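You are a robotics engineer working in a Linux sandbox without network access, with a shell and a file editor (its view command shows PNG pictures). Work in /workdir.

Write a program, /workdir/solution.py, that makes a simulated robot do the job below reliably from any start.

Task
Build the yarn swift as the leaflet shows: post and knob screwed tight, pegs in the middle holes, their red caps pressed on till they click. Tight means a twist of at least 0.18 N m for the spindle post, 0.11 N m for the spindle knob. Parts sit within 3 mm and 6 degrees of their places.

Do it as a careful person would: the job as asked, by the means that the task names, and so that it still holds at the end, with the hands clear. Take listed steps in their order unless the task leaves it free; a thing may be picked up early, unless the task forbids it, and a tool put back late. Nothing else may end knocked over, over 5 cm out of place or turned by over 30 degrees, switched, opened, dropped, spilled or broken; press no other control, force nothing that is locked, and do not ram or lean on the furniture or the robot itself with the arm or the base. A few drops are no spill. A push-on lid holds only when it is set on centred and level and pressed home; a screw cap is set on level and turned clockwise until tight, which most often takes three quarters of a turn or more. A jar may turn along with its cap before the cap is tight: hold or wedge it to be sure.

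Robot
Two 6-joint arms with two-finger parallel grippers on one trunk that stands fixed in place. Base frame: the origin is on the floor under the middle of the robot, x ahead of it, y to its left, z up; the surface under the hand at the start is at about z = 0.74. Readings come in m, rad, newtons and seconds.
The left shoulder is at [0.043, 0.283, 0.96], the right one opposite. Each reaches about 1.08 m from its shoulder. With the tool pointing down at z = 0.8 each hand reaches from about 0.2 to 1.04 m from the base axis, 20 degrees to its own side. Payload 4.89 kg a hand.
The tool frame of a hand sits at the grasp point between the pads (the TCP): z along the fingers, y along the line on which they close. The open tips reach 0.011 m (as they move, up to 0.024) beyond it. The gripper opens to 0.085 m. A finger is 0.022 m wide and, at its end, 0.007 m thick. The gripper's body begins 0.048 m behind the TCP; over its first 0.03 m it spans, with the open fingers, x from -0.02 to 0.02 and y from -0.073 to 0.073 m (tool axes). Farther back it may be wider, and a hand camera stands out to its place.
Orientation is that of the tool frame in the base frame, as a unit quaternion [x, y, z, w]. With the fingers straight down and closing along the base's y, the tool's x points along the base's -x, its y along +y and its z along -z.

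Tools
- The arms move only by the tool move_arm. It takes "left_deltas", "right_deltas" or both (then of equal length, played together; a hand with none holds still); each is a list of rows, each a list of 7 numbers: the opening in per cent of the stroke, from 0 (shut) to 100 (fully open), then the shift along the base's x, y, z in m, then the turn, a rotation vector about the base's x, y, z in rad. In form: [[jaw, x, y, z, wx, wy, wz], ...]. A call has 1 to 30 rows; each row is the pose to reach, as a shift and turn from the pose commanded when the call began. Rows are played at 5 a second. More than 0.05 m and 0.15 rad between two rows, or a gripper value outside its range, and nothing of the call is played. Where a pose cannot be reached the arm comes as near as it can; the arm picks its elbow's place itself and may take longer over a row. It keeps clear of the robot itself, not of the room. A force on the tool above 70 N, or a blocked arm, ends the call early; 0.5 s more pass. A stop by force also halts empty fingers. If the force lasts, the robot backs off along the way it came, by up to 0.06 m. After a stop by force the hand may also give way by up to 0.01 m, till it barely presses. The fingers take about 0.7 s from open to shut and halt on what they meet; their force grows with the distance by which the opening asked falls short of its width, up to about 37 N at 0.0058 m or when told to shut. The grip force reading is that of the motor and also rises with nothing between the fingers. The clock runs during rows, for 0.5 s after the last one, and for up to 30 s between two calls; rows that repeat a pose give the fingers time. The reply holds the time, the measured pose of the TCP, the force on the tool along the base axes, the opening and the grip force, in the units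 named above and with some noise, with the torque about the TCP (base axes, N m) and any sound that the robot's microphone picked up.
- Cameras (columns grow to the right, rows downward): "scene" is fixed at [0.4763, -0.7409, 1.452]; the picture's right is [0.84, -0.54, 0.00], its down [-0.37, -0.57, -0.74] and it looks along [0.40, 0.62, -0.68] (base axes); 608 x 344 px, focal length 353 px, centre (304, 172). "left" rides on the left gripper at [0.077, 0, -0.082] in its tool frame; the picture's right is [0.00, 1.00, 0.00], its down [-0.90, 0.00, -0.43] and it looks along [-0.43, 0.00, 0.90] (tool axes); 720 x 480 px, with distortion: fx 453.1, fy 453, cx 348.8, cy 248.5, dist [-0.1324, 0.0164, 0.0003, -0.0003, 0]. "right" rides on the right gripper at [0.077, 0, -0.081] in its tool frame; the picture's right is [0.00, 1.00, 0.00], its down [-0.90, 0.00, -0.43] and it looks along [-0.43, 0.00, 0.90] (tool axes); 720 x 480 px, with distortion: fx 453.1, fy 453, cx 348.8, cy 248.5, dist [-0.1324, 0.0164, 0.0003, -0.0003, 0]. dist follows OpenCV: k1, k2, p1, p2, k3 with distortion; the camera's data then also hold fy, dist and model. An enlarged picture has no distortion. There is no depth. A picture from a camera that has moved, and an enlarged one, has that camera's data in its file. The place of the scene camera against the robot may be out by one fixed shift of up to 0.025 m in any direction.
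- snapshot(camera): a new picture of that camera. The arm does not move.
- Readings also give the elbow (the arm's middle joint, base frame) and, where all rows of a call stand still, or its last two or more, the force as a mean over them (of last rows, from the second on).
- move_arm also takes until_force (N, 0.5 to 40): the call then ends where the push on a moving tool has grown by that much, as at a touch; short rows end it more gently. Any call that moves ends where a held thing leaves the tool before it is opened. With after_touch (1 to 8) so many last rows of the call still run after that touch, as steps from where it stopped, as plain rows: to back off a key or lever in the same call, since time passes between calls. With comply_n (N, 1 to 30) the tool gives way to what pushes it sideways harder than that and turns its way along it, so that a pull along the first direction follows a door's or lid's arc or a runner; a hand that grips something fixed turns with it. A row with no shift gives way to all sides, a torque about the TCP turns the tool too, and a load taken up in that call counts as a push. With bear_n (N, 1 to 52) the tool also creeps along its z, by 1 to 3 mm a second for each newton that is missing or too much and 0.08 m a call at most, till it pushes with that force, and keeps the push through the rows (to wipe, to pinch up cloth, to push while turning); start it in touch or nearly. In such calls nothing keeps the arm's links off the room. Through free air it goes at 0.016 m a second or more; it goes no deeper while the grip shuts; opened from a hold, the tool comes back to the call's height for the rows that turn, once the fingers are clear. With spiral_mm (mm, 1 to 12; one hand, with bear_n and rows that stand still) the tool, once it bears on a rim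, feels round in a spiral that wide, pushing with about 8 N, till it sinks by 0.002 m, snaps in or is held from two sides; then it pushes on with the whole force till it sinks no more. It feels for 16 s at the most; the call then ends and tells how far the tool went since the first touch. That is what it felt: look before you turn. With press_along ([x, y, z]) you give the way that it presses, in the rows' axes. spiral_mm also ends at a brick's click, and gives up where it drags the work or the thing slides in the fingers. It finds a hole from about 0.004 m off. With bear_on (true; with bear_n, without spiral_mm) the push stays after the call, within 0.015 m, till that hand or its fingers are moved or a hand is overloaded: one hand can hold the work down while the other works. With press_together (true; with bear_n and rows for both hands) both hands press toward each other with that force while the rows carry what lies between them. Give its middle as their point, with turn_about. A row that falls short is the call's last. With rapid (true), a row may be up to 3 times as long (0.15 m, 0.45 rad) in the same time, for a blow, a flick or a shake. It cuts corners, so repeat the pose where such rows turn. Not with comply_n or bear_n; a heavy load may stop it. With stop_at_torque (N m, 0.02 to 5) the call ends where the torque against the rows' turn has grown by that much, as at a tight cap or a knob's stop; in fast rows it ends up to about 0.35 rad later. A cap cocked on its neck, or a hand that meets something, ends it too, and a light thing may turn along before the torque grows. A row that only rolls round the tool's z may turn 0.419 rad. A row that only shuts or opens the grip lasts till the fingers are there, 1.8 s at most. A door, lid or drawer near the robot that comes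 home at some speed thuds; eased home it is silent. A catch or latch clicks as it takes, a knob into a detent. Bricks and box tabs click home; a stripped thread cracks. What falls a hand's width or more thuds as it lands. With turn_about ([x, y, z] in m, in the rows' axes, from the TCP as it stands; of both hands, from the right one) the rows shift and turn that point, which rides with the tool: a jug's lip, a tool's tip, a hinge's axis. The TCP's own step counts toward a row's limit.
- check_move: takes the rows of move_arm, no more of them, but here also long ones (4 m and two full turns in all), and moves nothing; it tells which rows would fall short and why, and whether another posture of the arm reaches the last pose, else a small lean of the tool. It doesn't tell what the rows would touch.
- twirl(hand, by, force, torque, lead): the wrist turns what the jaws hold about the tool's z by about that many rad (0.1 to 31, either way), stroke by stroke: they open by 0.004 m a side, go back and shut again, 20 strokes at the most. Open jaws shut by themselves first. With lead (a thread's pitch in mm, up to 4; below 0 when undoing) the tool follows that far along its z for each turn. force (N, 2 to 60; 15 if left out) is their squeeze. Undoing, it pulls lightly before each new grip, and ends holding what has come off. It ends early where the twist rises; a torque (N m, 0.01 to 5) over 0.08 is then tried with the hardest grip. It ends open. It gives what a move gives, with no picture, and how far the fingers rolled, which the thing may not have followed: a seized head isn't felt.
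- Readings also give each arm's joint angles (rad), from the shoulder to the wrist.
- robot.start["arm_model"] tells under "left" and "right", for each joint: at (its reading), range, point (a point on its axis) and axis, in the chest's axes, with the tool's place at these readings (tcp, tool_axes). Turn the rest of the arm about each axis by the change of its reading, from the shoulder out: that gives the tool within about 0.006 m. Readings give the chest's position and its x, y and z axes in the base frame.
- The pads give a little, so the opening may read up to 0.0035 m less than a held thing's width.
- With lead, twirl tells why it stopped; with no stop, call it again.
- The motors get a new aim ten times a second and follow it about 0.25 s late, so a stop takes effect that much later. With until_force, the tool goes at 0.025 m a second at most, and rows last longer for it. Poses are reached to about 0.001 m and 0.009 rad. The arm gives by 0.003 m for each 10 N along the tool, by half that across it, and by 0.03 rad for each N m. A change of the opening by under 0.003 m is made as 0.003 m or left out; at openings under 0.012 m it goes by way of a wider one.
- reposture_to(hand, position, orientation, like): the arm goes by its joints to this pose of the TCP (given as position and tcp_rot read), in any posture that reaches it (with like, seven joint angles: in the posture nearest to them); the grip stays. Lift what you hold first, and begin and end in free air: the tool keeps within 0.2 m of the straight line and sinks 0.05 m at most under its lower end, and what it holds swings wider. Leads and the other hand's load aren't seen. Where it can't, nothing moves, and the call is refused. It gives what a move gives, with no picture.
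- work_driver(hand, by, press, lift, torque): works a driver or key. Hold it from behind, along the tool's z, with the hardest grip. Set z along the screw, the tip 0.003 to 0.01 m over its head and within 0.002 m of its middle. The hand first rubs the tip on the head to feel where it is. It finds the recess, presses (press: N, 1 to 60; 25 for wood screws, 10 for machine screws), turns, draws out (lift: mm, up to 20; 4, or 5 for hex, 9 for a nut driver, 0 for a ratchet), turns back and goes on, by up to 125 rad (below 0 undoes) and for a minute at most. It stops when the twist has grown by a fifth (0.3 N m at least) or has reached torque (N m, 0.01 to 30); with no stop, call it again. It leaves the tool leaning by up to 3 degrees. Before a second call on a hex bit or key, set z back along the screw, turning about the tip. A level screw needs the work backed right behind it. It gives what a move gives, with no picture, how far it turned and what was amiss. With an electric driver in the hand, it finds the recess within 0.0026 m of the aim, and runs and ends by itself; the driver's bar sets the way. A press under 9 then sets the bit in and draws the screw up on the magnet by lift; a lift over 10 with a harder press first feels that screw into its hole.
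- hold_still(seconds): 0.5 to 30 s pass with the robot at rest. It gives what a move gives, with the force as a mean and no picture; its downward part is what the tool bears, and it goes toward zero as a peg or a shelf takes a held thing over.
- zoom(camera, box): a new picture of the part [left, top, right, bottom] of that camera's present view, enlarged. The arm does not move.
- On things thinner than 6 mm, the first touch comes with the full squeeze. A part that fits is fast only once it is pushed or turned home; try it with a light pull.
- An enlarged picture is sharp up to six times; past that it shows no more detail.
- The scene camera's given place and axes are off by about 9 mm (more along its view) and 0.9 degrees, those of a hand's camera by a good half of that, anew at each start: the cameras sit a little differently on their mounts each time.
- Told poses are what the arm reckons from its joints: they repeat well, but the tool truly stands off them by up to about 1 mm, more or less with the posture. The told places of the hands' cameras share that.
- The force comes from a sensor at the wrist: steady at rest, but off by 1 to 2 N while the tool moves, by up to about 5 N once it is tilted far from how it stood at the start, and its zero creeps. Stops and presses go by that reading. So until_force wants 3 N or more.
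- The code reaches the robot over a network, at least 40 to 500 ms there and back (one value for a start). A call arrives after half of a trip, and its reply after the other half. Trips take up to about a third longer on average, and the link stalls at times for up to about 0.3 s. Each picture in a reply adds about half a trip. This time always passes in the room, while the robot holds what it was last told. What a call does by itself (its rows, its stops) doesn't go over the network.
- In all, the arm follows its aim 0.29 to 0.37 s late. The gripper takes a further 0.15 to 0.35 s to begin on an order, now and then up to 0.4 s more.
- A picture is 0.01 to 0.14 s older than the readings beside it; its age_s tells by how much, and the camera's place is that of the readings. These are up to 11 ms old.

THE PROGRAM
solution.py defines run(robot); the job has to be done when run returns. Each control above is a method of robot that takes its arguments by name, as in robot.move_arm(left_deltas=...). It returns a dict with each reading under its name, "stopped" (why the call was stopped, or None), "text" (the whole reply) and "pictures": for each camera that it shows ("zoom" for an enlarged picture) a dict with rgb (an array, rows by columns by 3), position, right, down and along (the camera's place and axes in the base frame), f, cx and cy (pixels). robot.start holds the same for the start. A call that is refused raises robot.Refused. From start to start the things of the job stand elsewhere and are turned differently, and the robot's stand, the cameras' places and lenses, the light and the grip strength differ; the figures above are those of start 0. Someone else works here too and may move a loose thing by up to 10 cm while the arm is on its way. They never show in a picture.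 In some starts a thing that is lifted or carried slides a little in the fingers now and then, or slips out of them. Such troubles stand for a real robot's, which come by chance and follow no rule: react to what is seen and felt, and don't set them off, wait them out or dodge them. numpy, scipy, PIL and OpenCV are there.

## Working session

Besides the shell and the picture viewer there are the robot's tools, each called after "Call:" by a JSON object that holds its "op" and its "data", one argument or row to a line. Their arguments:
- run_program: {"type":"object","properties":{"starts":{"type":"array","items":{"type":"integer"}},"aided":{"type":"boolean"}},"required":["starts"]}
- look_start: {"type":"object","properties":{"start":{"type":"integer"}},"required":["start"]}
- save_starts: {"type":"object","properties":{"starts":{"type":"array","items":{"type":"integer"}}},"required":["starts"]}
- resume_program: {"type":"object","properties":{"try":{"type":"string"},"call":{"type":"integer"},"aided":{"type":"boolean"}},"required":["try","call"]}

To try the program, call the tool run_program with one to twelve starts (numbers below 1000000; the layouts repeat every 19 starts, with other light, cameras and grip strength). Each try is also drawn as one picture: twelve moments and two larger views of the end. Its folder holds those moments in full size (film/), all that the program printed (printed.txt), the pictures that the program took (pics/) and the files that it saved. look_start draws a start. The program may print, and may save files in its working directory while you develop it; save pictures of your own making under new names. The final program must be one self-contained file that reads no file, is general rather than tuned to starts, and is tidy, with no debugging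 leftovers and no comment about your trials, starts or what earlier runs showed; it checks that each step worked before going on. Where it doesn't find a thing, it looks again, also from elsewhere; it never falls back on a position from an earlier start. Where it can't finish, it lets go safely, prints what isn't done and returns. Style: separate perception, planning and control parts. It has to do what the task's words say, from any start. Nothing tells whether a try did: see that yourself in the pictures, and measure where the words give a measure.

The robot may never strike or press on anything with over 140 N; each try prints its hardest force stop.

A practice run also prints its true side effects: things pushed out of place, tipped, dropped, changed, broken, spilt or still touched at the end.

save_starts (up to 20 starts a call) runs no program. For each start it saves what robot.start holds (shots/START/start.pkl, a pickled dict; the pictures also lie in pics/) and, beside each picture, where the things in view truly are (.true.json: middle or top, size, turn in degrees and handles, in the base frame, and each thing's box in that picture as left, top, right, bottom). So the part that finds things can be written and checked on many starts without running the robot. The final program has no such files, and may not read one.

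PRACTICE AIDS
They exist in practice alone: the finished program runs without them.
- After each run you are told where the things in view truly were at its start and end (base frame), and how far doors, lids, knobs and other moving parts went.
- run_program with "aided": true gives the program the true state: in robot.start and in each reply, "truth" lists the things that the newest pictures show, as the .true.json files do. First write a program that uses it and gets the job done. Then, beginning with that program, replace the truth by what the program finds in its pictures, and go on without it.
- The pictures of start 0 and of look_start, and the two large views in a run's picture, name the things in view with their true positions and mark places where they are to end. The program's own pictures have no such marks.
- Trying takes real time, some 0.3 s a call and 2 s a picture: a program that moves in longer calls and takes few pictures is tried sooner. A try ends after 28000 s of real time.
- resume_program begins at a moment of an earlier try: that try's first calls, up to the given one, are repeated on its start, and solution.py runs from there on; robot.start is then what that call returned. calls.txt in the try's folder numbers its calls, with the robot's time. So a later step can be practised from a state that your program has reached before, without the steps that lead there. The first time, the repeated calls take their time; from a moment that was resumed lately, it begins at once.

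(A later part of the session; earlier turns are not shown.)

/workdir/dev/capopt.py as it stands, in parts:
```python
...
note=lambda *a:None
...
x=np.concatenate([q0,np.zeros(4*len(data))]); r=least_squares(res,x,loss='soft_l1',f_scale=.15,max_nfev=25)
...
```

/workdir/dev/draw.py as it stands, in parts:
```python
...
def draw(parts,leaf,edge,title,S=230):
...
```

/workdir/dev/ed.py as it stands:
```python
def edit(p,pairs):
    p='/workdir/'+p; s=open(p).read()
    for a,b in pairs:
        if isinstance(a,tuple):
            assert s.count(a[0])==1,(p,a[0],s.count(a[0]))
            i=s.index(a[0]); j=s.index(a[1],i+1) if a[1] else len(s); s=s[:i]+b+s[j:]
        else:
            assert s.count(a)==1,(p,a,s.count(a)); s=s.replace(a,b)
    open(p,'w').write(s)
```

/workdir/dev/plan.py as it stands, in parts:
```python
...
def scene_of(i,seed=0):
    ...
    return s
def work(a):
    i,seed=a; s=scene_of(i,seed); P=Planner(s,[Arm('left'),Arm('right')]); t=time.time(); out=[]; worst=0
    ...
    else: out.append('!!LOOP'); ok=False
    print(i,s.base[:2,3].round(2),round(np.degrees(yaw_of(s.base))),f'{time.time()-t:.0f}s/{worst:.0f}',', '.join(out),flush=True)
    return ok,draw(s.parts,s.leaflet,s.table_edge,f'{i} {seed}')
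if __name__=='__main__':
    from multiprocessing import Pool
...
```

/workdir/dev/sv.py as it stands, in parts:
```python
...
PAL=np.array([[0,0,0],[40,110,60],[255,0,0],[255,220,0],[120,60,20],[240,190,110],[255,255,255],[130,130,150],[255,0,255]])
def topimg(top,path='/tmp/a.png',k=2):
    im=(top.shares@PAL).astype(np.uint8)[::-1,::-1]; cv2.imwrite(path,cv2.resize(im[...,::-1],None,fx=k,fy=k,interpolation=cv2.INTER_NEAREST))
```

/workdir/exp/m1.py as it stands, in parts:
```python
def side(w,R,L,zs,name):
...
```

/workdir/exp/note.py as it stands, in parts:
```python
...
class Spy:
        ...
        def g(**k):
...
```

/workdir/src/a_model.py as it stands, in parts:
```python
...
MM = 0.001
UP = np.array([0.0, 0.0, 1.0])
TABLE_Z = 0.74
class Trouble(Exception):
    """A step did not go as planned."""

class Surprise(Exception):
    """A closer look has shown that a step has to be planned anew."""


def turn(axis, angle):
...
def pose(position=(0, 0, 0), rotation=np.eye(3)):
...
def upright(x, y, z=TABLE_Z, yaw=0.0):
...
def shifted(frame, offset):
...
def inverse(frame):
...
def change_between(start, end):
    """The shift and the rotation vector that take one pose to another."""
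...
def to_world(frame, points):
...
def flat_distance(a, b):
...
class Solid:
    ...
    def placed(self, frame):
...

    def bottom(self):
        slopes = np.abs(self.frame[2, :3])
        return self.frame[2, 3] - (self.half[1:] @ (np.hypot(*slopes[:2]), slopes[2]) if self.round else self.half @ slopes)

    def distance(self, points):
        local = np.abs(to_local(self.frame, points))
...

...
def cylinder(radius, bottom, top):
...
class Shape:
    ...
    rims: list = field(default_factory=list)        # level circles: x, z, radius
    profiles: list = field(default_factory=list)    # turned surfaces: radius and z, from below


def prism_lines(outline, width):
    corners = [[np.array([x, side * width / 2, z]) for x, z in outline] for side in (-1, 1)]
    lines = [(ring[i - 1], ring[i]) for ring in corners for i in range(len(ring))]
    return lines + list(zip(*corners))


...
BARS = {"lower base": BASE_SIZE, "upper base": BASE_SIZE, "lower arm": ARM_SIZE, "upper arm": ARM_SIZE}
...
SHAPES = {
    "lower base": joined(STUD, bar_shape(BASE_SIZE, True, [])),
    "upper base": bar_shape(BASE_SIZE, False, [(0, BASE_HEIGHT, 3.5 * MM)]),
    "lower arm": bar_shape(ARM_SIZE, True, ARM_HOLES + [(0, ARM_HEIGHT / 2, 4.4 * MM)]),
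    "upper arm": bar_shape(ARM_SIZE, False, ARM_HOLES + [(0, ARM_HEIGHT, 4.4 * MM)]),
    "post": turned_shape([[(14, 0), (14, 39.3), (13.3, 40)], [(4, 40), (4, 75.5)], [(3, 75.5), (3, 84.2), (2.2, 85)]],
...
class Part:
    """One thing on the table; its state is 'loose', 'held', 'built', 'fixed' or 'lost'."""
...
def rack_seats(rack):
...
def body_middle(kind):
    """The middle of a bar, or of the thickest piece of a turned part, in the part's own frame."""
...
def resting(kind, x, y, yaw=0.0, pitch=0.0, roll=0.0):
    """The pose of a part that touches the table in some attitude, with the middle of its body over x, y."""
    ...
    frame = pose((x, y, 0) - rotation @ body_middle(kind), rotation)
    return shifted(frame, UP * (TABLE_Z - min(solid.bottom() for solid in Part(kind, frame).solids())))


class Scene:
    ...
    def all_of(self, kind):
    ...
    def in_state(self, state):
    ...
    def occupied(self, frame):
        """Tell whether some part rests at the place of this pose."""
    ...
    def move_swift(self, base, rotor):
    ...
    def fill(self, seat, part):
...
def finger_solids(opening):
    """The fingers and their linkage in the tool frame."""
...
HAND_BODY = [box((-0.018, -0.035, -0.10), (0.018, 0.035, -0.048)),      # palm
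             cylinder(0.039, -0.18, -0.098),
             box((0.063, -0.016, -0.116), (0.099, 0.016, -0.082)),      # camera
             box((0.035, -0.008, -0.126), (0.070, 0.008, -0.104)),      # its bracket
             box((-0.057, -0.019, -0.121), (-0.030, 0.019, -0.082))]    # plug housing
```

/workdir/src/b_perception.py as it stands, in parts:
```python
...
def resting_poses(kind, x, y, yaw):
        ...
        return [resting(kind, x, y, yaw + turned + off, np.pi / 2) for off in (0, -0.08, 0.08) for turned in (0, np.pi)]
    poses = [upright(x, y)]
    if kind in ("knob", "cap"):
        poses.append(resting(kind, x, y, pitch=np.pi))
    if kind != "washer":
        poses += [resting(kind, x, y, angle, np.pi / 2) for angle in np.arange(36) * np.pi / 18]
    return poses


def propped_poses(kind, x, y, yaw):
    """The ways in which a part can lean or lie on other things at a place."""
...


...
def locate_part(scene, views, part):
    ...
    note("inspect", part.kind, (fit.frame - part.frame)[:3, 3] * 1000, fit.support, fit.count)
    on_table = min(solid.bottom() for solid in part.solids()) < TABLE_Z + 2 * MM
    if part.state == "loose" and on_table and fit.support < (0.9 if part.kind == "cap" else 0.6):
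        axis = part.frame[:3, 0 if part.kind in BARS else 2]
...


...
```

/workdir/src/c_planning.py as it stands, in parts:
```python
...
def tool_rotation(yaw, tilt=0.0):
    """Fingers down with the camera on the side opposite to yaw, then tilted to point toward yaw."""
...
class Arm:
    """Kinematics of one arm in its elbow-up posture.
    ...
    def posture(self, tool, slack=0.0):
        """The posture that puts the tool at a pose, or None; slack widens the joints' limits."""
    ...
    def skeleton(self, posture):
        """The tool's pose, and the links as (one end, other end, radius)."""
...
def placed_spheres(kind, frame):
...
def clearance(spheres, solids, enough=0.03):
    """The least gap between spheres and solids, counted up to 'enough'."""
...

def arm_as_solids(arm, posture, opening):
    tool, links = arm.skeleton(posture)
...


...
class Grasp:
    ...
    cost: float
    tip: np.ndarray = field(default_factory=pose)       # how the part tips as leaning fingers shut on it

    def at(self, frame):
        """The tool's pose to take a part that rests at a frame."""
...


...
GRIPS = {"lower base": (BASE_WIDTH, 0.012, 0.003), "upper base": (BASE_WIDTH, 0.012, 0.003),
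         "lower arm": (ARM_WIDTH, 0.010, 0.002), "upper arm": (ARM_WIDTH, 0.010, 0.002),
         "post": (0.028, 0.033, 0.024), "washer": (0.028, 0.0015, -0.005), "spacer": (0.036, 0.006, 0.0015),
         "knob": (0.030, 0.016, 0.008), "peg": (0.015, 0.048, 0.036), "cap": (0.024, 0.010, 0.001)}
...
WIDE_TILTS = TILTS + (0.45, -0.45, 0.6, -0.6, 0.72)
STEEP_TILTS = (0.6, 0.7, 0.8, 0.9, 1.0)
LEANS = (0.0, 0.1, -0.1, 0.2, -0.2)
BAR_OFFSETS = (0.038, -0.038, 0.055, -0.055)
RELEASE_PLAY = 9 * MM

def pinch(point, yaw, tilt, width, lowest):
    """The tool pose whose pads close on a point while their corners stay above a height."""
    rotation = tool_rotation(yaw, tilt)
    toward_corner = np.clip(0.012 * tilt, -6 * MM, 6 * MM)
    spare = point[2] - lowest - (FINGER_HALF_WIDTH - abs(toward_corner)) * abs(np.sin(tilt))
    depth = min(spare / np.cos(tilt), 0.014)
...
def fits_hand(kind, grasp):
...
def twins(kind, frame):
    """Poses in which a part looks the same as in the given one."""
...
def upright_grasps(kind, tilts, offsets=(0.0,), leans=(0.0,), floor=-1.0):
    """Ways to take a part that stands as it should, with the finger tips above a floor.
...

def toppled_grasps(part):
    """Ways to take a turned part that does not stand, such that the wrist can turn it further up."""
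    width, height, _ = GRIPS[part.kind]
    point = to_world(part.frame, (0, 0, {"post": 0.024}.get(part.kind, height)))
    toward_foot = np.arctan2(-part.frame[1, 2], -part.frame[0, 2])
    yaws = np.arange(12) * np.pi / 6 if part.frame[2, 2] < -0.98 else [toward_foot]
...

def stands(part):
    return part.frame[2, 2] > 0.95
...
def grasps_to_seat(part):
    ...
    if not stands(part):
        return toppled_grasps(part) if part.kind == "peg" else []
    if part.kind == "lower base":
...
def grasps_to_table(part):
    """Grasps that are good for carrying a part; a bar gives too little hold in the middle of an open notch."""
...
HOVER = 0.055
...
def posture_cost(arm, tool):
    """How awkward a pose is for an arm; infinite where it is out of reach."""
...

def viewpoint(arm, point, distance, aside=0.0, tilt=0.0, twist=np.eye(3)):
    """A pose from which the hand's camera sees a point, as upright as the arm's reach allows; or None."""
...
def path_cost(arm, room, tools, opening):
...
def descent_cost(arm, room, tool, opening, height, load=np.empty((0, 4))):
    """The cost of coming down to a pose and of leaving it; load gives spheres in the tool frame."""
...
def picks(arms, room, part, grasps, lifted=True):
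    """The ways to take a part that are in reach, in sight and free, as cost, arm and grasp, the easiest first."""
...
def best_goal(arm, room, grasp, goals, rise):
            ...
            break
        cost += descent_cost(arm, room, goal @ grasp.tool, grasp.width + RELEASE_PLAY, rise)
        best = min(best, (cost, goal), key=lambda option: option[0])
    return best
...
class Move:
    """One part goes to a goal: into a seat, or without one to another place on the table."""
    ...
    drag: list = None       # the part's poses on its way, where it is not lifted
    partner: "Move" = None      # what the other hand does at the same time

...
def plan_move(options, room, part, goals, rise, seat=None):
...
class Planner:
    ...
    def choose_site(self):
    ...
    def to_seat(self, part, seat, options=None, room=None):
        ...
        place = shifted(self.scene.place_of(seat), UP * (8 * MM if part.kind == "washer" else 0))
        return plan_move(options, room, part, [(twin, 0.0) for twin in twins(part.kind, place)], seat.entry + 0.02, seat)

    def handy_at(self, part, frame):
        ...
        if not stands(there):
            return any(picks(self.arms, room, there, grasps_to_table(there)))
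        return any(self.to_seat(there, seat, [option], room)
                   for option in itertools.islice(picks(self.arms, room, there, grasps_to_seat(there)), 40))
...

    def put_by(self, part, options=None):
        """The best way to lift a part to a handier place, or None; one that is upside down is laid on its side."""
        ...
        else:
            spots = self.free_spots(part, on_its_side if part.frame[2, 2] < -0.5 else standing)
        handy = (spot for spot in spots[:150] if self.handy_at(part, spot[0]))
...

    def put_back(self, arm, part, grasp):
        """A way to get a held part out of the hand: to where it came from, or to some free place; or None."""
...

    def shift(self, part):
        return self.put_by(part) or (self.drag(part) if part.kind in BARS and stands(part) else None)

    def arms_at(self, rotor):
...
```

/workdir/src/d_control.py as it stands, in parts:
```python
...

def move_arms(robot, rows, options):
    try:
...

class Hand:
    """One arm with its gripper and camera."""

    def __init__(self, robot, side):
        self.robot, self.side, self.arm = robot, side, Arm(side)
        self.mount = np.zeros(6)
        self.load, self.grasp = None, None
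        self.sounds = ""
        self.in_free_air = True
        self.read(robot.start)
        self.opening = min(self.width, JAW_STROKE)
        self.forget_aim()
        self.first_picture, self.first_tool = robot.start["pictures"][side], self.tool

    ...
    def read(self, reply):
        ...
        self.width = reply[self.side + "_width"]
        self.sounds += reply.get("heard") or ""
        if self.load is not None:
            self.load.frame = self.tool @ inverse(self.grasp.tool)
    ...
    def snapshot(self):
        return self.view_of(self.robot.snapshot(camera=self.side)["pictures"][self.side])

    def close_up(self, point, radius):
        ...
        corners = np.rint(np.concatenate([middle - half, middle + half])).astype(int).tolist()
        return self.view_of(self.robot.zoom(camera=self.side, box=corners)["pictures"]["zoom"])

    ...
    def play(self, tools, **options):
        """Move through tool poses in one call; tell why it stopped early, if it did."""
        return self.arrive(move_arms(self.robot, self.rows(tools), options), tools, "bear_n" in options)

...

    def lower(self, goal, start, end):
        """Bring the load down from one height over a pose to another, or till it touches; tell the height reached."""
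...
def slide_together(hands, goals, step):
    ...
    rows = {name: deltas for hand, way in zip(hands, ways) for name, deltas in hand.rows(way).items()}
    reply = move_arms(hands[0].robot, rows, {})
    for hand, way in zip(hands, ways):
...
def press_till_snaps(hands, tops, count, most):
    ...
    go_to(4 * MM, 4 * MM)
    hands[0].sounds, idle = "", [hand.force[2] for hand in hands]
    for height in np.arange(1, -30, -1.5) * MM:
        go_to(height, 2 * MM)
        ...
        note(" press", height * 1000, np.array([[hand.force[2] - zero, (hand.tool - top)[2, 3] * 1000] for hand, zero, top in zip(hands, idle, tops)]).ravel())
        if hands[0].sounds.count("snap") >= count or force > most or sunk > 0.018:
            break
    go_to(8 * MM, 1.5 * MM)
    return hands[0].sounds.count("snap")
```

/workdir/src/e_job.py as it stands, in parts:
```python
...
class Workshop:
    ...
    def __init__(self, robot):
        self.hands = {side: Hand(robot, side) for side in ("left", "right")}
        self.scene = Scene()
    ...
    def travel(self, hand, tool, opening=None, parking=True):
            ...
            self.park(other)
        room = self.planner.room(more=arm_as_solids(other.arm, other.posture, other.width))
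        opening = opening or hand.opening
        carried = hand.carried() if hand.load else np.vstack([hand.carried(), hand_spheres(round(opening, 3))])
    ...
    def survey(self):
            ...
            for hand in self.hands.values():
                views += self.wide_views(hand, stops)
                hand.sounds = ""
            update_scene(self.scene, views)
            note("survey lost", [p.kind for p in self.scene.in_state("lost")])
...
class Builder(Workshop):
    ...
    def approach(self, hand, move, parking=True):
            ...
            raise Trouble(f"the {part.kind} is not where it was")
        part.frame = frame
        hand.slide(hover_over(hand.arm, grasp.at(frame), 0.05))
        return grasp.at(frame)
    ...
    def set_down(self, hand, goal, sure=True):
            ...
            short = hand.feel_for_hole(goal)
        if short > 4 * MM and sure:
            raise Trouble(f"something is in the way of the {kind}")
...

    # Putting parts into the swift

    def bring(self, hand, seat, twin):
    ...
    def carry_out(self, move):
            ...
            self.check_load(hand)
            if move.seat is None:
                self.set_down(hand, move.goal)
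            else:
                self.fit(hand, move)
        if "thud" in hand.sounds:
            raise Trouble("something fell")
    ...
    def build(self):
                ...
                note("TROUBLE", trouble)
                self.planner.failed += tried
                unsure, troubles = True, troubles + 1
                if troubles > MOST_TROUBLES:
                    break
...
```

```bash
cd /workdir && rm -rf src_v5 && cp -r src src_v5
python3 - <<'E'
exec(open('dev/ed.py').read())
edit('src/a_model.py',[
('''class Surprise(Exception):''','''class Surprise(Trouble):'''),
('''    profiles: list = field(default_factory=list)    # turned surfaces: radius and z, from below
''','''    profiles: list = field(default_factory=list)    # turned surfaces: radius and z, from below

    def bottom(self, frame):
        """The height of the lowest point in a pose."""
        heights = [to_world(frame, line)[:, 2] for line in self.lines]
        heights += [frame[2, 3] + profile @ (-np.hypot(*frame[2, :2]), frame[2, 2]) for profile in self.profiles]
        return np.concatenate(heights).min()
'''),
(('''    def bottom(self):
''','''    def distance(self, points):'''),''),
('''    return shifted(frame, UP * (TABLE_Z - min(solid.bottom() for solid in Part(kind, frame).solids())))''',
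 '''    return shifted(frame, UP * (TABLE_Z - SHAPES[kind].bottom(frame)))'''),
])
edit('src/b_perception.py',[
(('''    poses = [upright(x, y)]
    if kind in ("knob", "cap"):''','''def propped_poses'''),
'''    poses = [upright(x, y)]
    if kind in ("knob", "cap"):
        poses.append(resting(kind, x, y, pitch=np.pi))
    pitches = {"washer": (), "cap": (np.pi / 4, np.pi / 2, 1.94, 2.48)}.get(kind, (np.pi / 2,))
    return poses + [resting(kind, x, y, angle, pitch) for pitch in pitches for angle in np.arange(36) * np.pi / 18]


'''),
('''    on_table = min(solid.bottom() for solid in part.solids()) < TABLE_Z + 2 * MM
''','''    on_table = SHAPES[part.kind].bottom(part.frame) < TABLE_Z + 2 * MM
'''),
])
edit('src/d_control.py',[
(('''def move_arms(robot''','''class Hand:'''),'''class Link:
    """The way to the robot; it keeps what the microphone picks up."""

    def __init__(self, robot):
        self.robot, self.sounds = robot, ""

    def call(self, control, **arguments):
        try:
            reply = getattr(self.robot, control)(**arguments)
        except self.robot.Refused as refusal:
            raise Trouble(f"a call was refused: {refusal}") from refusal
        self.sounds += reply.get("heard") or ""
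        return reply


'''),
('''    def __init__(self, robot, side):
        self.robot, self.side, self.arm = robot, side, Arm(side)
''','''    def __init__(self, link, side):
        self.link, self.side, self.arm = link, side, Arm(side)
'''),
('''        self.sounds = ""
        self.in_free_air = True
        self.read(robot.start)
''','''        self.in_free_air = True
        self.read(link.robot.start)
'''),
('robot.start["pictures"][side], self.tool','link.robot.start["pictures"][side], self.tool'),
('''        self.sounds += reply.get("heard") or ""
        if self.load''','''        if self.load'''),
('self.robot.snapshot(camera=self.side)','self.link.call("snapshot", camera=self.side)'),
('self.robot.zoom(camera=self.side, box=corners)','self.link.call("zoom", camera=self.side, box=corners)'),
('''        return self.arrive(move_arms(self.robot, self.rows(tools), options), tools, "bear_n" in options)''',
 '''        return self.arrive(self.link.call("move_arm", **self.rows(tools), **options), tools, "bear_n" in options)'''),
('move_arms(hands[0].robot, rows, {})','hands[0].link.call("move_arm", **rows)'),
('''    hands[0].sounds, idle = "", [hand.force[2] for hand in hands]
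''','''    link, idle = hands[0].link, [hand.force[2] for hand in hands]
    earlier = link.sounds.count("snap")
'''),
('hands[0].sounds.count("snap") >= count','link.sounds.count("snap") >= earlier + count'),
('return hands[0].sounds.count("snap")','return link.sounds.count("snap") - earlier'),
('''    def lower(self, goal, start, end):''','''    def withdraw(self, opening):
        """Open the fingers and draw them back along themselves."""
        self.set_jaws(opening)
        self.slide(drawn_back(self.aim), 6 * MM)
        self.in_free_air = True

    def lower(self, goal, start, end):'''),
])
edit('src/c_planning.py',[
('''def toppled_grasps(part):
    """Ways to take a turned part that does not stand, such that the wrist can turn it further up."""
    width, height, _ = GRIPS[part.kind]
''','''def overturned_grasps(part):
    """Ways to take a bar over whichever face is uppermost, with the fingers slanting along it."""
    quarters = round(np.arctan2(part.frame[2, 1], part.frame[2, 2]) / (np.pi / 2))
    width, height = BARS[part.kind][1:3][::-1 if quarters % 2 else 1]
    level = pose(body_middle(part.kind), turn((1, 0, 0), -quarters * np.pi / 2))
    grasps = []
    for tilt, offset, depth in itertools.product((0.6, -0.6, 0.3, -0.3), BAR_OFFSETS, (0.016, 0.011, 0.008)):
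        tool = pinch(np.array([offset, 0, (height - depth) / 2]), 0, tilt, width, height / 2 - depth)
        cost = 12 * abs(offset) - abs(tilt) - 100 * depth + 2.2
        grasps += [Grasp(twin @ tool, width, width + 0.012, cost) for twin in twins(part.kind, level)]
    return [grasp for grasp in grasps if fits_hand(part.kind, grasp)]


def toppled_grasps(part):
    """Ways to take a part that does not stand, such that the wrist can turn it further up."""
    if part.kind in BARS:
        return overturned_grasps(part)
    width, height, _ = GRIPS[part.kind]
'''),
('''def viewpoint(arm''','''def drawn_back(tool):
    return shifted(tool, -0.05 * tool[:3, 2])


def viewpoint(arm'''),
('''on_its_side if part.frame[2, 2] < -0.5 else standing)''','''on_its_side if part.frame[2, 2] < -0.2 and part.kind not in BARS else standing)'''),
('''    def shift(self, part):
        return self.put_by(part) or (self.drag(part) if part.kind in BARS and stands(part) else None)
''','''    def ways_to_take_over(self, part, giver, grasp):
        """Poses in which one hand can hold a bar up for the other, each with the other's arm and grasp."""
        taker = next(arm for arm in self.arms if arm is not giver)
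        held_up = [pose((x, 0, 1.1), turn(UP, yaw) @ turn((0, 1, 0), pitch)) for x in (0.55, 0.65)
                   for yaw in np.arange(12) * np.pi / 6 for pitch in (1.2, -1.2, np.pi / 2, -np.pi / 2, 1.95, -1.95)]
        options = [(posture_cost(giver, frame @ grasp.tool), frame) for frame in held_up]
        options = [(cost + posture_cost(taker, frame @ second.tool) + second.cost, frame, second)
                   for cost, frame in options if cost < 1.2
                   for second in upright_grasps(part.kind, (0.6, -0.6), BAR_OFFSETS)[::-1] if second.opening > second.width + 0.012]
        for cost, frame, second in sorted((option for option in options if option[0] < np.inf), key=lambda option: option[0]):
            giving, taking = frame @ grasp.tool, frame @ second.tool
            room, bar = self.room([part]), placed_spheres(part.kind, frame)
            if clearance(bar, room.solids) < 0.02 or path_cost(giver, room, [giving, drawn_back(giving)], grasp.opening) > 0:
                continue
            bodies = [arm_as_solids(giver, giver.posture(tool), grasp.opening) for tool in (giving, drawn_back(giving))]
            if (path_cost(taker, self.room([part], sum(bodies, [])), [taking, drawn_back(taking)], second.opening) == 0
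                    and clearance(bar, link_solids(giver, giver.posture(giving)) + link_solids(taker, taker.posture(taking))) > 0.015):
                yield frame, taker, second

    def hand_over(self, part):
        """The way to turn an overturned bar up by passing it from hand to hand, or None."""
        for cost, arm, grasp in itertools.islice(picks(self.arms, self.room([part]), part, toppled_grasps(part)), 30):
            for frame, taker, second in itertools.islice(self.ways_to_take_over(part, arm, grasp), 2):
                if partner := self.put_by(part, [(0.0, taker, second)]):
                    return Move(part, arm, grasp, frame, cost, partner=partner)
        return None

    def shift(self, part):
        if part.kind not in BARS:
            return self.put_by(part)
        if part.frame[2, 2] < 0.7:
            return self.hand_over(part)
        return self.put_by(part) or (self.drag(part) if stands(part) else None)
'''),
(('''def arm_as_solids(''','''# ----'''),'''def link_solids(arm, posture):
    solids = []
    for start, end, radius in arm.skeleton(posture)[1]:
        rotation = Rotation.align_vectors([end - start], [UP])[0].as_matrix()
        solids.append(cylinder(radius, -radius, np.linalg.norm(end - start) + radius).placed(pose(start, rotation)))
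    return solids


def arm_as_solids(arm, posture, opening):
    tool = arm.tool(posture)
    return [solid.placed(tool) for solid in finger_solids(opening) + HAND_BODY] + link_solids(arm, posture)


'''),
('''# what the other hand does at the same time''','''# what the other hand does: press at the same time, or take the part over'''),
])
edit('src/e_job.py',[
('''        self.hands = {side: Hand(robot, side) for side in ("left", "right")}''','''        self.link = Link(robot)
        self.hands = {side: Hand(self.link, side) for side in ("left", "right")}'''),
('''        room = self.planner.room(more=arm_as_solids(other.arm, other.posture, other.width))
''','''        load = [] if other.load is None else other.load.solids()
        room = self.planner.room(more=arm_as_solids(other.arm, other.posture, other.width) + load)
'''),
('''                views += self.wide_views(hand, stops)
                hand.sounds = ""
''','''                views += self.wide_views(hand, stops)
'''),
('''        part.frame = frame
        hand.slide(hover''','''        turned, part.frame = np.linalg.norm(change_between(part.frame, frame)[3:]), frame
        if turned > 0.3:
            raise Surprise(f"the {part.kind} lies another way")
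        hand.slide(hover'''),
('''    # Putting parts into the swift
''','''    def hand_over(self, giver, move):
        """Hold a bar up for the other hand, which takes it over its top face and lays it down."""
        part, taker, grasp = move.part, self.hands[move.partner.arm.side], move.partner.grasp
        self.travel(giver, move.goal @ giver.grasp.tool)
        self.check_load(giver)
        giver.slide(move.goal @ giver.grasp.tool)
        self.travel(taker, drawn_back(grasp.at(part.frame)), grasp.opening, parking=False)
        if taker.slide(grasp.at(part.frame), 5 * MM, until_force=6) or not taker.grip(grasp.width):
            taker.withdraw(grasp.opening)
            raise Trouble(f"the {part.kind} could not be taken over")
        note(" TAKEN OVER", taker.width * 1000, taker.force, giver.force)
        giver.load = None
        taker.take_on(part, grasp)
        part.origin = move.partner.goal
        giver.withdraw(move.grasp.opening)
        self.set_down(taker, move.partner.goal)

    # Putting parts into the swift
'''),
('''        hand.sounds = ""
''','''        self.link.sounds = ""
'''),
('''            if move.seat is None:
                self.set_down''','''            if move.partner:
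                self.hand_over(hand, move)
            elif move.seat is None:
                self.set_down'''),
('"thud" in hand.sounds','"thud" in self.link.sounds'),
('''                self.planner.failed += tried
                unsure, troubles = True, troubles + 1
''','''                unsure, troubles = not isinstance(trouble, Surprise), troubles + 1
                self.planner.failed += tried * unsure
'''),
])
E
grep -n "sounds\|\.robot" src/*.py exp/note.py
cat > dev/topple.py <<'E'
# planning-only: a part lies toppled somewhere when its turn comes.  topple.py KIND PITCH ROLL N
exec(open('/workdir/dev/plan.py').read().split("def work")[0])
def work(a):
    kind,pitch,roll,n=a; rng=np.random.default_rng(n); i=int(rng.integers(19)); s=scene_of(i); P=Planner(s,[Arm('left'),Arm('right')])
    s.base=s.rotor=P.choose_site(); target=[x for x in s.seats if x.kind==kind][-1]
    for seat in s.seats[:s.seats.index(target)]:
        s.fill(seat,next(p for p in s.all_of(seat.kind) if p.state=='loose')); seat.fast=True
    for p in s.in_state('loose'):
        if any(clearance(placed_spheres(p.kind,p.frame),q.solids())<.005 for q in s.in_state('built')): p.state='lost'
    part=next(p for p in s.all_of(kind) if p.state!='built'); o=part.frame[:2,3].copy(); part.state='loose'
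    for _ in range(3000):
        xy=o+(s.base[:2,3]-o)*rng.uniform()+rng.normal(size=2)*.04; f=resting(kind,*xy,rng.uniform(0,6.3),pitch,roll); sp=placed_spheres(kind,f)
        if clearance(sp,s.solids([part]))>.006 and sp[:,0].min()>s.table_edge: break
    part.frame=f; out=[]; t=time.time(); ok=False
    for _ in range(7):
        try: m=P.next_move()
        except Trouble as e: out.append('!!'+str(e)); break
        tl=lambda fr,g:round(float(np.arccos(-(fr@g.tool)[2,2])),2)
        out.append(f'{m.part.kind} {"SEAT" if m.seat and not m.drag else "drag" if m.drag else "hand" if m.partner else "by"} {tl(m.part.frame,m.grasp)}>{tl(m.goal,m.grasp)} c{m.cost:.1f}')
        if m.seat and m.drag: s.move_swift(s.base,m.goal@inverse(m.seat.place))
        elif m.seat: ok=True; break
        else: m.part.frame=(m.partner or m).goal
    print(kind,pitch,roll,n,'L',i,f[:2,3].round(2),f'{time.time()-t:.0f}s',' | '.join(out),flush=True)
    return ok,draw(s.parts,s.leaflet,s.table_edge,f'{kind} {n}')
if __name__=='__main__':
    from multiprocessing import Pool
    jobs=[(k,float(p),float(r),n) for spec in sys.argv[2:] for k,p,r in [spec.split(':')] for n in range(int(sys.argv[1]))]
    with Pool(2) as Q: r=Q.map(work,jobs,1)
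    bad=[im for ok,im in r if not ok]
    if bad: montage(bad[:9],min(3,len(bad)),'/tmp/a.png')
E
time python3 dev/topple.py 2 cap:1.571:0 cap:3.1416:0 cap:0.785:0 knob:1.571:0 knob:3.1416:0 "lower base:0:2.62" "upper arm:0:3.1416" "upper base:0:1.571"
```

```text
src/d_control.py:16:        self.robot, self.sounds = robot, ""
src/d_control.py:20:            reply = getattr(self.robot, control)(**arguments)
src/d_control.py:21:        except self.robot.Refused as refusal:
src/d_control.py:23:        self.sounds += reply.get("heard") or ""
src/d_control.py:35:        self.read(link.robot.start)
src/d_control.py:38:        self.first_picture, self.first_tool = link.robot.start["pictures"][side], self.tool
src/d_control.py:285:    earlier = link.sounds.count("snap")
src/d_control.py:291:        if link.sounds.count("snap") >= earlier + count or force > most or sunk > 0.018:
src/d_control.py:294:    return link.sounds.count("snap") - earlier
src/e_job.py:321:        self.link.sounds = ""
src/e_job.py:341:        if "thud" in self.link.sounds:
cap 1.571 0.0 1 L 8 [ 0.75 -0.17] 0s !!there is no way to take the cap
cap 1.571 0.0 0 L 16 [ 0.69 -0.32] 81s lower arm drag 0.0>0.0 c2.9 | lower arm drag 0.0>0.0 c2.9 | lower arm drag 0.0>0.0 c2.9 | lower arm drag 0.0>0.0 c2.9 | lower arm drag 0.0>0.0 c2.9 | lower arm drag 0.0>0.0 c2.9 | lower arm drag 0.0>0.0 c2.9
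cap 3.1416 0.0 1 L 8 [ 0.74 -0.16] 3s !!there is no way to take the cap
cap 3.1416 0.0 0 L 16 [ 0.69 -0.33] 84s lower arm drag 0.0>0.0 c2.9 | lower arm drag 0.0>0.0 c2.9 | lower arm drag 0.0>0.0 c2.9 | lower arm drag 0.0>0.0 c2.9 | lower arm drag 0.0>0.0 c2.9 | lower arm drag 0.0>0.0 c2.9 | lower arm drag 0.0>0.0 c2.9
cap 0.785 0.0 1 L 8 [ 0.75 -0.17] 0s !!there is no way to take the cap
knob 1.571 0.0 0 L 16 [0.98 0.15] 0s !!there is no way to take the knob
knob 1.571 0.0 1 L 8 [0.84 0.03] 0s !!there is no way to take the knob
knob 3.1416 0.0 0 L 16 [0.99 0.13] 66s knob by 1.0>0.58 c1.4 | lower arm drag 0.0>0.0 c2.4 | cap by 0.0>nan c1.1 | lower arm drag 0.0>0.0 c2.4 | lower arm drag 0.0>0.0 c2.4 | lower arm drag 0.0>0.0 c2.4 | lower arm drag 0.0>0.0 c2.5
cap 0.785 0.0 0 L 16 [ 0.69 -0.32] 84s lower arm drag 0.0>0.0 c2.9 | lower arm drag 0.0>0.0 c2.9 | lower arm drag 0.0>0.0 c2.9 | lower arm drag 0.0>0.0 c2.9 | lower arm drag 0.0>0.0 c2.9 | lower arm drag 0.0>0.0 c2.9 | lower arm drag 0.0>0.0 c2.9
lower base 0.0 2.62 0 L 16 [0.82 0.27] 32s upper base by 0.0>0.0 c1.3 | lower base hand 0.77>0.59 c1.4 | lower base SEAT 0.0>0.0 c0.5
lower base 0.0 2.62 1 L 8 [ 0.85 -0.08] 7s upper base by 0.0>0.0 c1.2 | cap by 0.0>0.0 c0.5 | lower base hand 0.77>0.59 c1.1 | lower base SEAT 0.0>0.0 c0.4
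upper arm 0.0 3.1416 0 L 16 [ 0.81 -0.24] 19s lower arm drag 0.0>0.0 c2.5 | cap by 0.0>0.0 c1.1 | upper arm hand 0.6>0.59 c0.5 | upper arm SEAT 0.0>0.0 c1.3
knob 3.1416 0.0 1 L 8 [0.83 0.03] 109s lower arm drag 0.0>0.0 c2.4 | knob by 0.9>0.67 c1.5 | lower arm drag 0.0>0.0 c2.4 | lower arm drag 0.0>0.0 c2.4 | lower arm drag 0.0>0.0 c2.4 | lower arm drag 0.0>0.0 c2.4 | lower arm drag 0.0>0.0 c2.4
upper base 0.0 1.571 0 L 16 [ 0.72 -0.18] 3s upper base hand 0.6>1.02 c1.4 | upper base SEAT 0.0>0.0 c1.1
upper base 0.0 1.571 1 L 8 [ 0.68 -0.11] 4s upper base hand 0.6>0.97 c0.8 | upper base SEAT 0.0>0.0 c1.1
Still running in the background as job /tmp/bash_jobs.1000/21a77ff165d2 (pid 9844)./workdir/dev/topple.py:18: RuntimeWarning: invalid value encountered in arccos
  tl=lambda fr,g:round(float(np.arccos(-(fr@g.tool)[2,2])),2)
```

```bash
cd /workdir && kill -- -$(cat /tmp/bash_jobs.1000/21a77ff165d2/pid); python3 - <<'E'
exec(open('dev/ed.py').read())
edit('src/c_planning.py',[
('''    tip: np.ndarray = field(default_factory=pose)       # how the part tips as leaning fingers shut on it
''','''    tip: np.ndarray = field(default_factory=pose)       # how the part tips as leaning fingers shut on it
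    drop: float = 0.0       # from how high over its goal the part may be let go
'''),
('''STEEP_TILTS = (0.6, 0.7, 0.8, 0.9, 1.0)
''','''RIGHTING_TILTS = (-0.3, 0.0, 0.3, 0.6, 0.7, 0.8, 0.9, 1.0)
'''),
('''def pinch(point, yaw, tilt, width, lowest):
    """The tool pose whose pads close on a point while their corners stay above a height."""
    rotation = tool_rotation(yaw, tilt)
    toward_corner = np.clip(0.012 * tilt, -6 * MM, 6 * MM)
''','''def pinch(point, yaw, tilt, width, lowest, off_middle=6 * MM):
    """The tool pose whose pads close on a point while their corners stay above a height."""
    rotation = tool_rotation(yaw, tilt)
    toward_corner = np.clip(0.012 * tilt, -off_middle, off_middle)
'''),
(('''    toward_foot = np.arctan2(''','''def stands('''),
'''    squat = part.kind not in ("post", "peg")
    point[2] = max(point[2], TABLE_Z + 0.013 * squat)
    toward_foot = np.arctan2(-part.frame[1, 2], -part.frame[0, 2])
    yaws = np.arange(12) * np.pi / 6 if part.frame[2, 2] < -0.98 else [toward_foot]
    lowest, off_middle, drop = (MM, 0.0, 4 * MM) if squat else (2 * MM, 6 * MM, 0.0)
    grasps = []
    for yaw, tilt, flip, play in itertools.product(yaws, RIGHTING_TILTS, (1, -1), (0.02, RELEASE_PLAY)):
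        tool = pinch(point, yaw + (0 if flip > 0 else np.pi), flip * tilt, width, TABLE_Z + lowest, off_middle)
        grasps.append(Grasp(inverse(part.frame) @ tool, width, width + play, 0.5 * (play < 0.012), drop=drop))
    return [grasp for grasp in grasps if fits_hand(part.kind, grasp)]


def from_above(grasps):
    """Those grasps in which the hand can stand the part upright."""
    return [grasp for grasp in grasps if grasp.tool[2, 2] < -0.55]


'''),
('''        return toppled_grasps(part) if part.kind == "peg" else []''','''        return from_above(toppled_grasps(part)) if part.kind == "peg" else []'''),
('''        cost += descent_cost(arm, room, goal @ grasp.tool, grasp.width + RELEASE_PLAY, rise)
''','''        tool = shifted(goal @ grasp.tool, UP * grasp.drop)
        cost += descent_cost(arm, room, tool, grasp.width + RELEASE_PLAY, rise)
'''),
('''            return any(picks(self.arms, room, there, grasps_to_table(there)))
''','''            return any(picks(self.arms, room, there, from_above(toppled_grasps(there))))
'''),
(('''    def put_by(self, part, options=None):''','''    def put_back('''),
'''    def to_spot(self, part, options, spots):
        """The best way to lift a part to one of some spots from which it can be taken further, or None."""
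        handy = (spot for spot in spots[:150] if self.handy_at(part, spot[0]))
        while some := list(itertools.islice(handy, 6)):
            goals = [(twin, cost) for frame, cost in some for twin in twins(part.kind, frame)]
            if move := plan_move(options, self.room([part]), part, goals, HOVER):
                return move
        return None

    def put_by(self, part, options=None):
        """The best way to lift a part to a handier place, or None; one that cannot be stood up is laid on its side."""
        def standing(x, y):
            return [upright(x, y, yaw=yaw) for yaw in (np.arange(6) * np.pi / 6 if part.kind in BARS else [0.0])]

        def on_its_side(x, y):
            return [resting(part.kind, x, y, yaw, np.pi / 2) for yaw in np.arange(8) * np.pi / 4]

        def ways(grasps):
            return options or list(itertools.islice(picks(self.arms, self.room([part]), part, grasps), 60))

        move, grasps = None, grasps_to_table(part)
        if righting := ways(from_above(grasps)):
            holes = [(hole, 0.0) for hole in rack_seats(self.scene.one("rack").frame) if not self.scene.occupied(hole)]
            move = self.to_spot(part, righting, holes if part.kind == "peg" else self.free_spots(part, standing))
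        if move is None and not stands(part) and part.kind not in BARS and (turning := ways(grasps)):
            move = self.to_spot(part, turning, self.free_spots(part, on_its_side))
        return move

'''),
])
edit('src/e_job.py',[('''        if short > 4 * MM and sure:''','''        if short > 4 * MM + hand.grasp.drop and sure:''')])
E
sed -i 's/np.arccos(-(fr@g.tool)\[2,2\])/np.arccos(np.clip(-(fr@g.tool)[2,2],-1,1))/; s/for _ in range(7):/for _ in range(5):/' dev/topple.py
time timeout 560 python3 dev/topple.py 4 cap:1.571:0 knob:1.571:0 cap:3.1416:0 knob:3.1416:0
```

```text
cap 1.571 0.0 1 L 8 [ 0.75 -0.17] 1s !!there is no way to take the cap
cap 1.571 0.0 2 L 15 [ 0.67 -0.14] 1s !!there is no way to take the cap
cap 1.571 0.0 0 L 16 [ 0.69 -0.32] 2s cap by 0.8>0.77 c0.7 | cap SEAT 0.0>0.0 c0.4
knob 1.571 0.0 0 L 16 [0.98 0.15] 0s !!there is no way to take the knob
cap 1.571 0.0 3 L 15 [ 0.67 -0.  ] 5s cap by 0.3>0.3 c0.7 | cap by 0.8>0.77 c0.5 | cap SEAT 0.0>0.0 c0.4
knob 1.571 0.0 1 L 8 [0.84 0.03] 4s lower arm drag 0.0>0.0 c2.4 | knob by 0.0>0.0 c0.4 | knob by 0.7>0.87 c0.5 | knob SEAT 0.0>0.0 c0.2
knob 1.571 0.0 2 L 15 [ 0.81 -0.09] 1s !!there is no way to take the knob
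cap 3.1416 0.0 0 L 16 [ 0.69 -0.33] 5s cap by 1.0>0.58 c0.7 | cap by 1.0>0.57 c1.5 | cap SEAT 0.0>0.0 c0.4
cap 3.1416 0.0 1 L 8 [ 0.74 -0.16] 5s !!there is no way to take the cap
knob 1.571 0.0 3 L 15 [ 0.7  -0.03] 12s cap by 0.0>0.0 c1.4 | cap by 0.0>0.0 c0.0 | cap by 0.0>0.0 c0.0 | cap by 0.0>0.0 c0.0 | cap by 0.0>0.0 c0.0
cap 3.1416 0.0 2 L 15 [ 0.66 -0.15] 7s cap by 1.0>0.58 c2.2 | cap by 0.6>0.97 c0.5 | cap SEAT 0.0>0.0 c0.4
cap 3.1416 0.0 3 L 15 [ 0.67 -0.01] 8s cap by 1.0>0.61 c0.9 | cap by 0.6>0.97 c1.1 | cap SEAT 0.0>0.0 c0.4
knob 3.1416 0.0 0 L 16 [0.99 0.13] 3s knob by 0.8>0.78 c0.8 | knob by 0.7>0.87 c0.7 | knob SEAT 0.0>0.0 c0.2
knob 3.1416 0.0 1 L 8 [0.83 0.03] 8s lower arm drag 0.0>0.0 c2.4 | knob by 0.8>0.79 c1.4 | knob by 0.8>0.77 c2.3 | knob SEAT 0.0>0.0 c0.2
knob 3.1416 0.0 2 L 15 [0.83 0.02] 9s lower arm drag 0.0>0.0 c2.4 | knob by 0.7>0.88 c1.5 | knob by 0.9>0.67 c0.6 | knob SEAT 0.0>0.0 c0.2
knob 3.1416 0.0 3 L 15 [ 0.69 -0.04] 4s knob by 0.6>0.98 c2.3 | knob by 0.6>0.97 c1.0 | knob SEAT 0.0>0.0 c0.2
real	0m39.700s
user	1m17.023s
sys	0m0.126s
```

View /tmp/a.png

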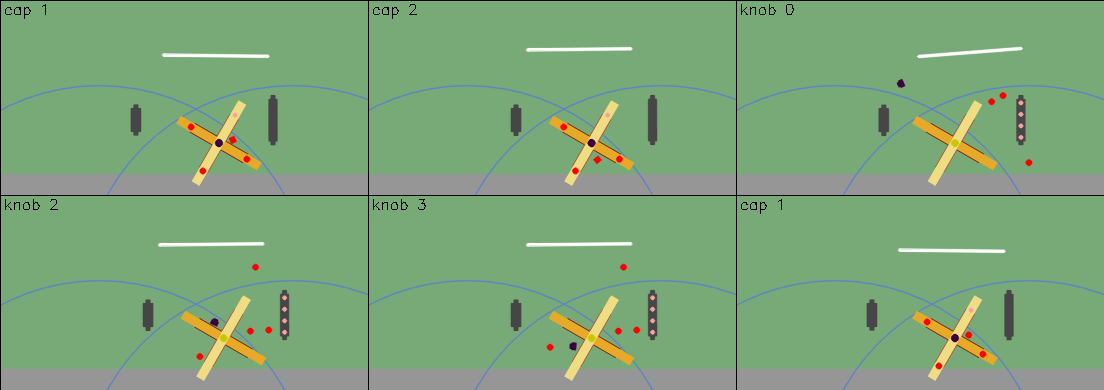

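```bash
cd /workdir && python3 - <<'E'
exec(open('dev/ed.py').read())
edit('src/c_planning.py',[
('RIGHTING_TILTS = (-0.3, 0.0,','RIGHTING_TILTS = (-0.8, -0.55, -0.3, 0.0,'),
(('''    yaws = np.arange(12) * np.pi / 6 if part.frame[2, 2] < -0.98''','''def from_above('''),
'''    askew = {"cap": (0, 0.5, -0.5, 1.0, -1.0), "knob": (0, 0.45, -0.45)}.get(part.kind, (0,))
    yaws = toward_foot + (np.arange(6) * np.pi / 6 if part.frame[2, 2] < -0.98 else np.array(askew))
    lowest, off_middle, drop = (MM, 0.0, 4 * MM) if squat else (2 * MM, 6 * MM, 0.0)
    grasps = []
    for yaw, tilt, flip, play in itertools.product(yaws, RIGHTING_TILTS, (1, -1), (0.02, RELEASE_PLAY)):
        tool = pinch(point, yaw + (0 if flip > 0 else np.pi), flip * tilt, width, TABLE_Z + lowest, off_middle)
        tool = inverse(part.frame) @ tool
        grasps.append(Grasp(tool, width, width + play, 0.5 * (play < 0.012) + 2 * abs(tool[2, 1]), drop=drop))
    return [grasp for grasp in grasps if fits_hand(part.kind, grasp)]


'''),
('''if grasp.tool[2, 2] < -0.55]''','''if grasp.tool[2, 2] < -0.55 and abs(grasp.tool[2, 1]) < 0.05]'''),
('''        return plan_move(options, room, part, [(twin, 0.0) for twin in twins(part.kind, place)], seat.entry + 0.02, seat)''',
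'''        goals = [(twin, flat_distance(part.frame, place)) for twin in twins(part.kind, place)]
        return plan_move(options, room, part, goals, seat.entry + 0.02, seat)'''),
])
E
time timeout 570 python3 dev/topple.py 8 cap:1.571:0 knob:1.571:0 cap:3.1416:0 cap:2.48:0 cap:0:0 peg:1.571:0 post:1.571:0
```

```text
cap 1.571 0.0 1 L 8 [ 0.75 -0.17] 1s !!there is no way to take the cap
cap 1.571 0.0 2 L 15 [ 0.67 -0.14] 1s !!there is no way to take the cap
cap 1.571 0.0 0 L 16 [ 0.69 -0.32] 2s cap by 0.8>0.77 c0.7 | cap SEAT 0.0>0.0 c0.6
cap 1.571 0.0 4 L 13 [ 0.66 -0.11] 1s !!there is no way to take the cap
cap 1.571 0.0 5 L 12 [0.72 0.08] 1s !!there is no way to take the cap
cap 1.571 0.0 6 L 8 [ 0.76 -0.2 ] 1s !!there is no way to take the cap
cap 1.571 0.0 7 L 17 [ 0.68 -0.11] 1s !!there is no way to take the cap
cap 1.571 0.0 3 L 15 [ 0.67 -0.  ] 6s cap by 0.3>0.3 c0.7 | cap by 0.8>0.77 c0.5 | cap SEAT 0.0>0.0 c0.7
knob 1.571 0.0 0 L 16 [0.98 0.15] 3s knob by 0.8>0.8 c1.3 | knob by 0.7>0.87 c0.7 | knob SEAT 0.0>0.0 c0.7
knob 1.571 0.0 2 L 15 [ 0.81 -0.09] 1s !!there is no way to take the knob
knob 1.571 0.0 1 L 8 [0.84 0.03] 5s lower arm drag 0.0>0.0 c2.4 | knob by 0.0>0.0 c0.4 | knob by 0.7>0.87 c0.5 | knob SEAT 0.0>0.0 c0.5
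knob 1.571 0.0 3 L 15 [ 0.7  -0.03] 8s cap by 0.0>0.0 c1.4 | knob by 0.8>0.8 c1.6 | knob by 0.6>0.97 c0.1 | knob SEAT 0.0>0.0 c0.5
knob 1.571 0.0 4 L 13 [0.86 0.08] 6s lower arm drag 0.0>0.0 c2.4 | knob by 0.0>0.0 c0.4 | cap by 0.6>0.6 c2.5 | knob by 0.7>0.87 c0.5 | knob SEAT 0.0>0.0 c0.5
knob 1.571 0.0 6 L 8 [0.88 0.08] 4s knob by 0.0>0.0 c1.0 | knob by 0.7>0.87 c0.5 | knob SEAT 0.0>0.0 c0.5
knob 1.571 0.0 7 L 17 [0.77 0.07] 4s knob by 0.55>0.55 c2.1 | knob by 0.6>0.97 c0.5 | knob SEAT 0.0>0.0 c0.4
knob 1.571 0.0 5 L 12 [0.83 0.14] 10s lower arm drag 0.0>0.0 c2.4 | knob by 0.0>0.0 c0.6 | cap by 0.0>0.0 c1.2 | knob by 0.8>0.77 c0.6 | knob SEAT 0.0>0.0 c0.5
cap 3.1416 0.0 1 L 8 [ 0.74 -0.16] 4s !!there is no way to take the cap
cap 3.1416 0.0 0 L 16 [ 0.69 -0.33] 6s cap by 1.0>0.57 c0.8 | cap by 1.0>0.57 c1.5 | cap SEAT 0.0>0.0 c0.5
cap 3.1416 0.0 2 L 15 [ 0.66 -0.15] 9s cap by 0.8>0.77 c2.1 | cap by 0.6>0.97 c1.1 | cap SEAT 0.0>0.0 c0.7
cap 3.1416 0.0 3 L 15 [ 0.67 -0.01] 9s cap by 0.8>0.77 c1.0 | cap by 0.6>0.97 c1.1 | cap SEAT 0.0>0.0 c0.7
cap 3.1416 0.0 4 L 13 [ 0.67 -0.12] 4s !!there is no way to take the cap
cap 3.1416 0.0 5 L 12 [0.73 0.09] 6s cap by 0.8>0.77 c1.9 | cap by 0.6>0.97 c0.6 | cap SEAT 0.0>0.0 c1.0
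cap 3.1416 0.0 6 L 8 [ 0.74 -0.17] 4s !!there is no way to take the cap
cap 2.48 0.0 0 L 16 [ 0.69 -0.32] 6s cap by 0.8>0.11 c0.6 | cap by 0.7>0.87 c0.7 | cap SEAT 0.0>0.0 c0.5
cap 2.48 0.0 1 L 8 [ 0.75 -0.17] 1s !!there is no way to take the cap
cap 2.48 0.0 2 L 15 [ 0.66 -0.14] 1s !!there is no way to take the cap
cap 3.1416 0.0 7 L 17 [ 0.68 -0.09] 14s cap by 0.8>0.77 c1.1 | cap by 0.6>0.97 c1.0 | cap SEAT 0.15>0.15 c1.4
cap 2.48 0.0 3 L 15 [ 0.67 -0.01] 7s cap by 0.0>0.91 c1.6 | cap by 0.6>0.97 c1.1 | cap SEAT 0.0>0.0 c0.7
cap 2.48 0.0 4 L 13 [ 0.66 -0.12] 1s !!there is no way to take the cap
cap 2.48 0.0 5 L 12 [0.72 0.09] 1s !!there is no way to take the cap
cap 2.48 0.0 6 L 8 [ 0.73 -0.17] 1s !!there is no way to take the cap
cap 2.48 0.0 7 L 17 [ 0.68 -0.1 ] 1s !!there is no way to take the cap
cap 0.0 0.0 0 L 16 [ 0.69 -0.33] 2s cap SEAT 0.0>0.0 c0.6
cap 0.0 0.0 1 L 8 [ 0.74 -0.16] 9s !!there is no way to take the cap
cap 0.0 0.0 3 L 15 [ 0.67 -0.01] 1s cap SEAT 0.0>0.0 c0.9
cap 0.0 0.0 2 L 15 [ 0.66 -0.15] 10s !!there is no way to take the cap
cap 0.0 0.0 5 L 12 [0.73 0.09] 7s cap by 0.45>0.45 c2.4 | cap SEAT 0.0>0.0 c0.9
cap 0.0 0.0 4 L 13 [ 0.67 -0.12] 10s !!there is no way to take the cap
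cap 0.0 0.0 7 L 17 [ 0.68 -0.09] 2s cap SEAT 0.15>0.15 c1.4
peg 1.571 0.0 0 L 16 [ 0.87 -0.27] 0s peg SEAT 0.6>0.97 c1.4
peg 1.571 0.0 1 L 8 [ 0.84 -0.2 ] 3s lower arm drag 0.0>0.0 c2.4 | peg by 0.3>0.3 c0.6 | lower arm drag 0.0>0.0 c2.4 | peg SEAT 0.8>0.77 c0.7
cap 0.0 0.0 6 L 8 [ 0.74 -0.17] 9s !!there is no way to take the cap
peg 1.571 0.0 2 L 15 [ 0.86 -0.24] 11s cap by 0.15>0.15 c1.4 | cap by 0.0>0.0 c0.2 | cap by 0.0>0.0 c0.2 | cap by 0.0>0.0 c0.2 | cap by 0.0>0.0 c0.2
peg 1.571 0.0 3 L 15 [ 0.79 -0.22] 9s cap by 0.15>0.15 c1.4 | cap by 0.0>0.0 c0.2 | cap by 0.0>0.0 c0.2 | cap by 0.0>0.0 c0.2 | cap by 0.0>0.0 c0.2
peg 1.571 0.0 4 L 13 [ 0.91 -0.16] 2s lower arm drag 0.0>0.0 c2.4 | peg by 0.7>0.87 c1.1 | cap by 0.72>0.72 c3.8 | lower arm drag 0.0>0.0 c2.4 | peg SEAT 0.0>0.0 c0.2
peg 1.571 0.0 6 L 8 [ 0.84 -0.21] 2s lower arm drag 0.0>0.0 c2.4 | peg by 0.0>0.0 c0.5 | lower arm drag 0.0>0.0 c2.4 | peg SEAT 0.6>0.97 c0.6
peg 1.571 0.0 7 L 17 [ 0.84 -0.24] 1s peg by 0.0>0.0 c1.3 | peg SEAT 0.6>0.97 c0.9
post 1.571 0.0 0 L 16 [0.72 0.08] 1s post by 0.6>0.97 c0.5 | post SEAT 0.0>0.0 c0.2
post 1.571 0.0 1 L 8 [0.72 0.14] 1s post by 0.8>0.77 c0.5 | post SEAT 0.0>0.0 c0.4
post 1.571 0.0 2 L 15 [ 0.71 -0.03] 1s post by 0.7>0.87 c1.0 | post SEAT 0.0>0.0 c0.2
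post 1.571 0.0 3 L 15 [0.71 0.06] 1s post by 0.6>0.97 c0.3 | post SEAT 0.0>0.0 c0.2
post 1.571 0.0 4 L 13 [0.76 0.07] 1s post by 0.6>0.97 c1.0 | post SEAT 0.0>0.0 c0.2
peg 1.571 0.0 5 L 12 [ 0.82 -0.12] 12s cap by 0.0>0.0 c0.7 | lower arm drag 0.0>0.0 c2.4 | peg by 0.0>0.0 c0.6 | cap by 0.0>0.0 c1.3 | lower arm drag 0.0>0.0 c2.4
post 1.571 0.0 5 L 12 [0.63 0.21] 1s post by 0.6>0.97 c0.3 | post SEAT 0.0>0.0 c0.3
post 1.571 0.0 6 L 8 [0.73 0.19] 1s post by 0.6>0.97 c0.3 | post SEAT 0.0>0.0 c0.4
post 1.571 0.0 7 L 17 [0.77 0.05] 1s post by 0.9>0.67 c1.4 | post SEAT 0.0>0.0 c0.2
real	1m56.428s
user	3m50.963s
sys	0m0.137s
```

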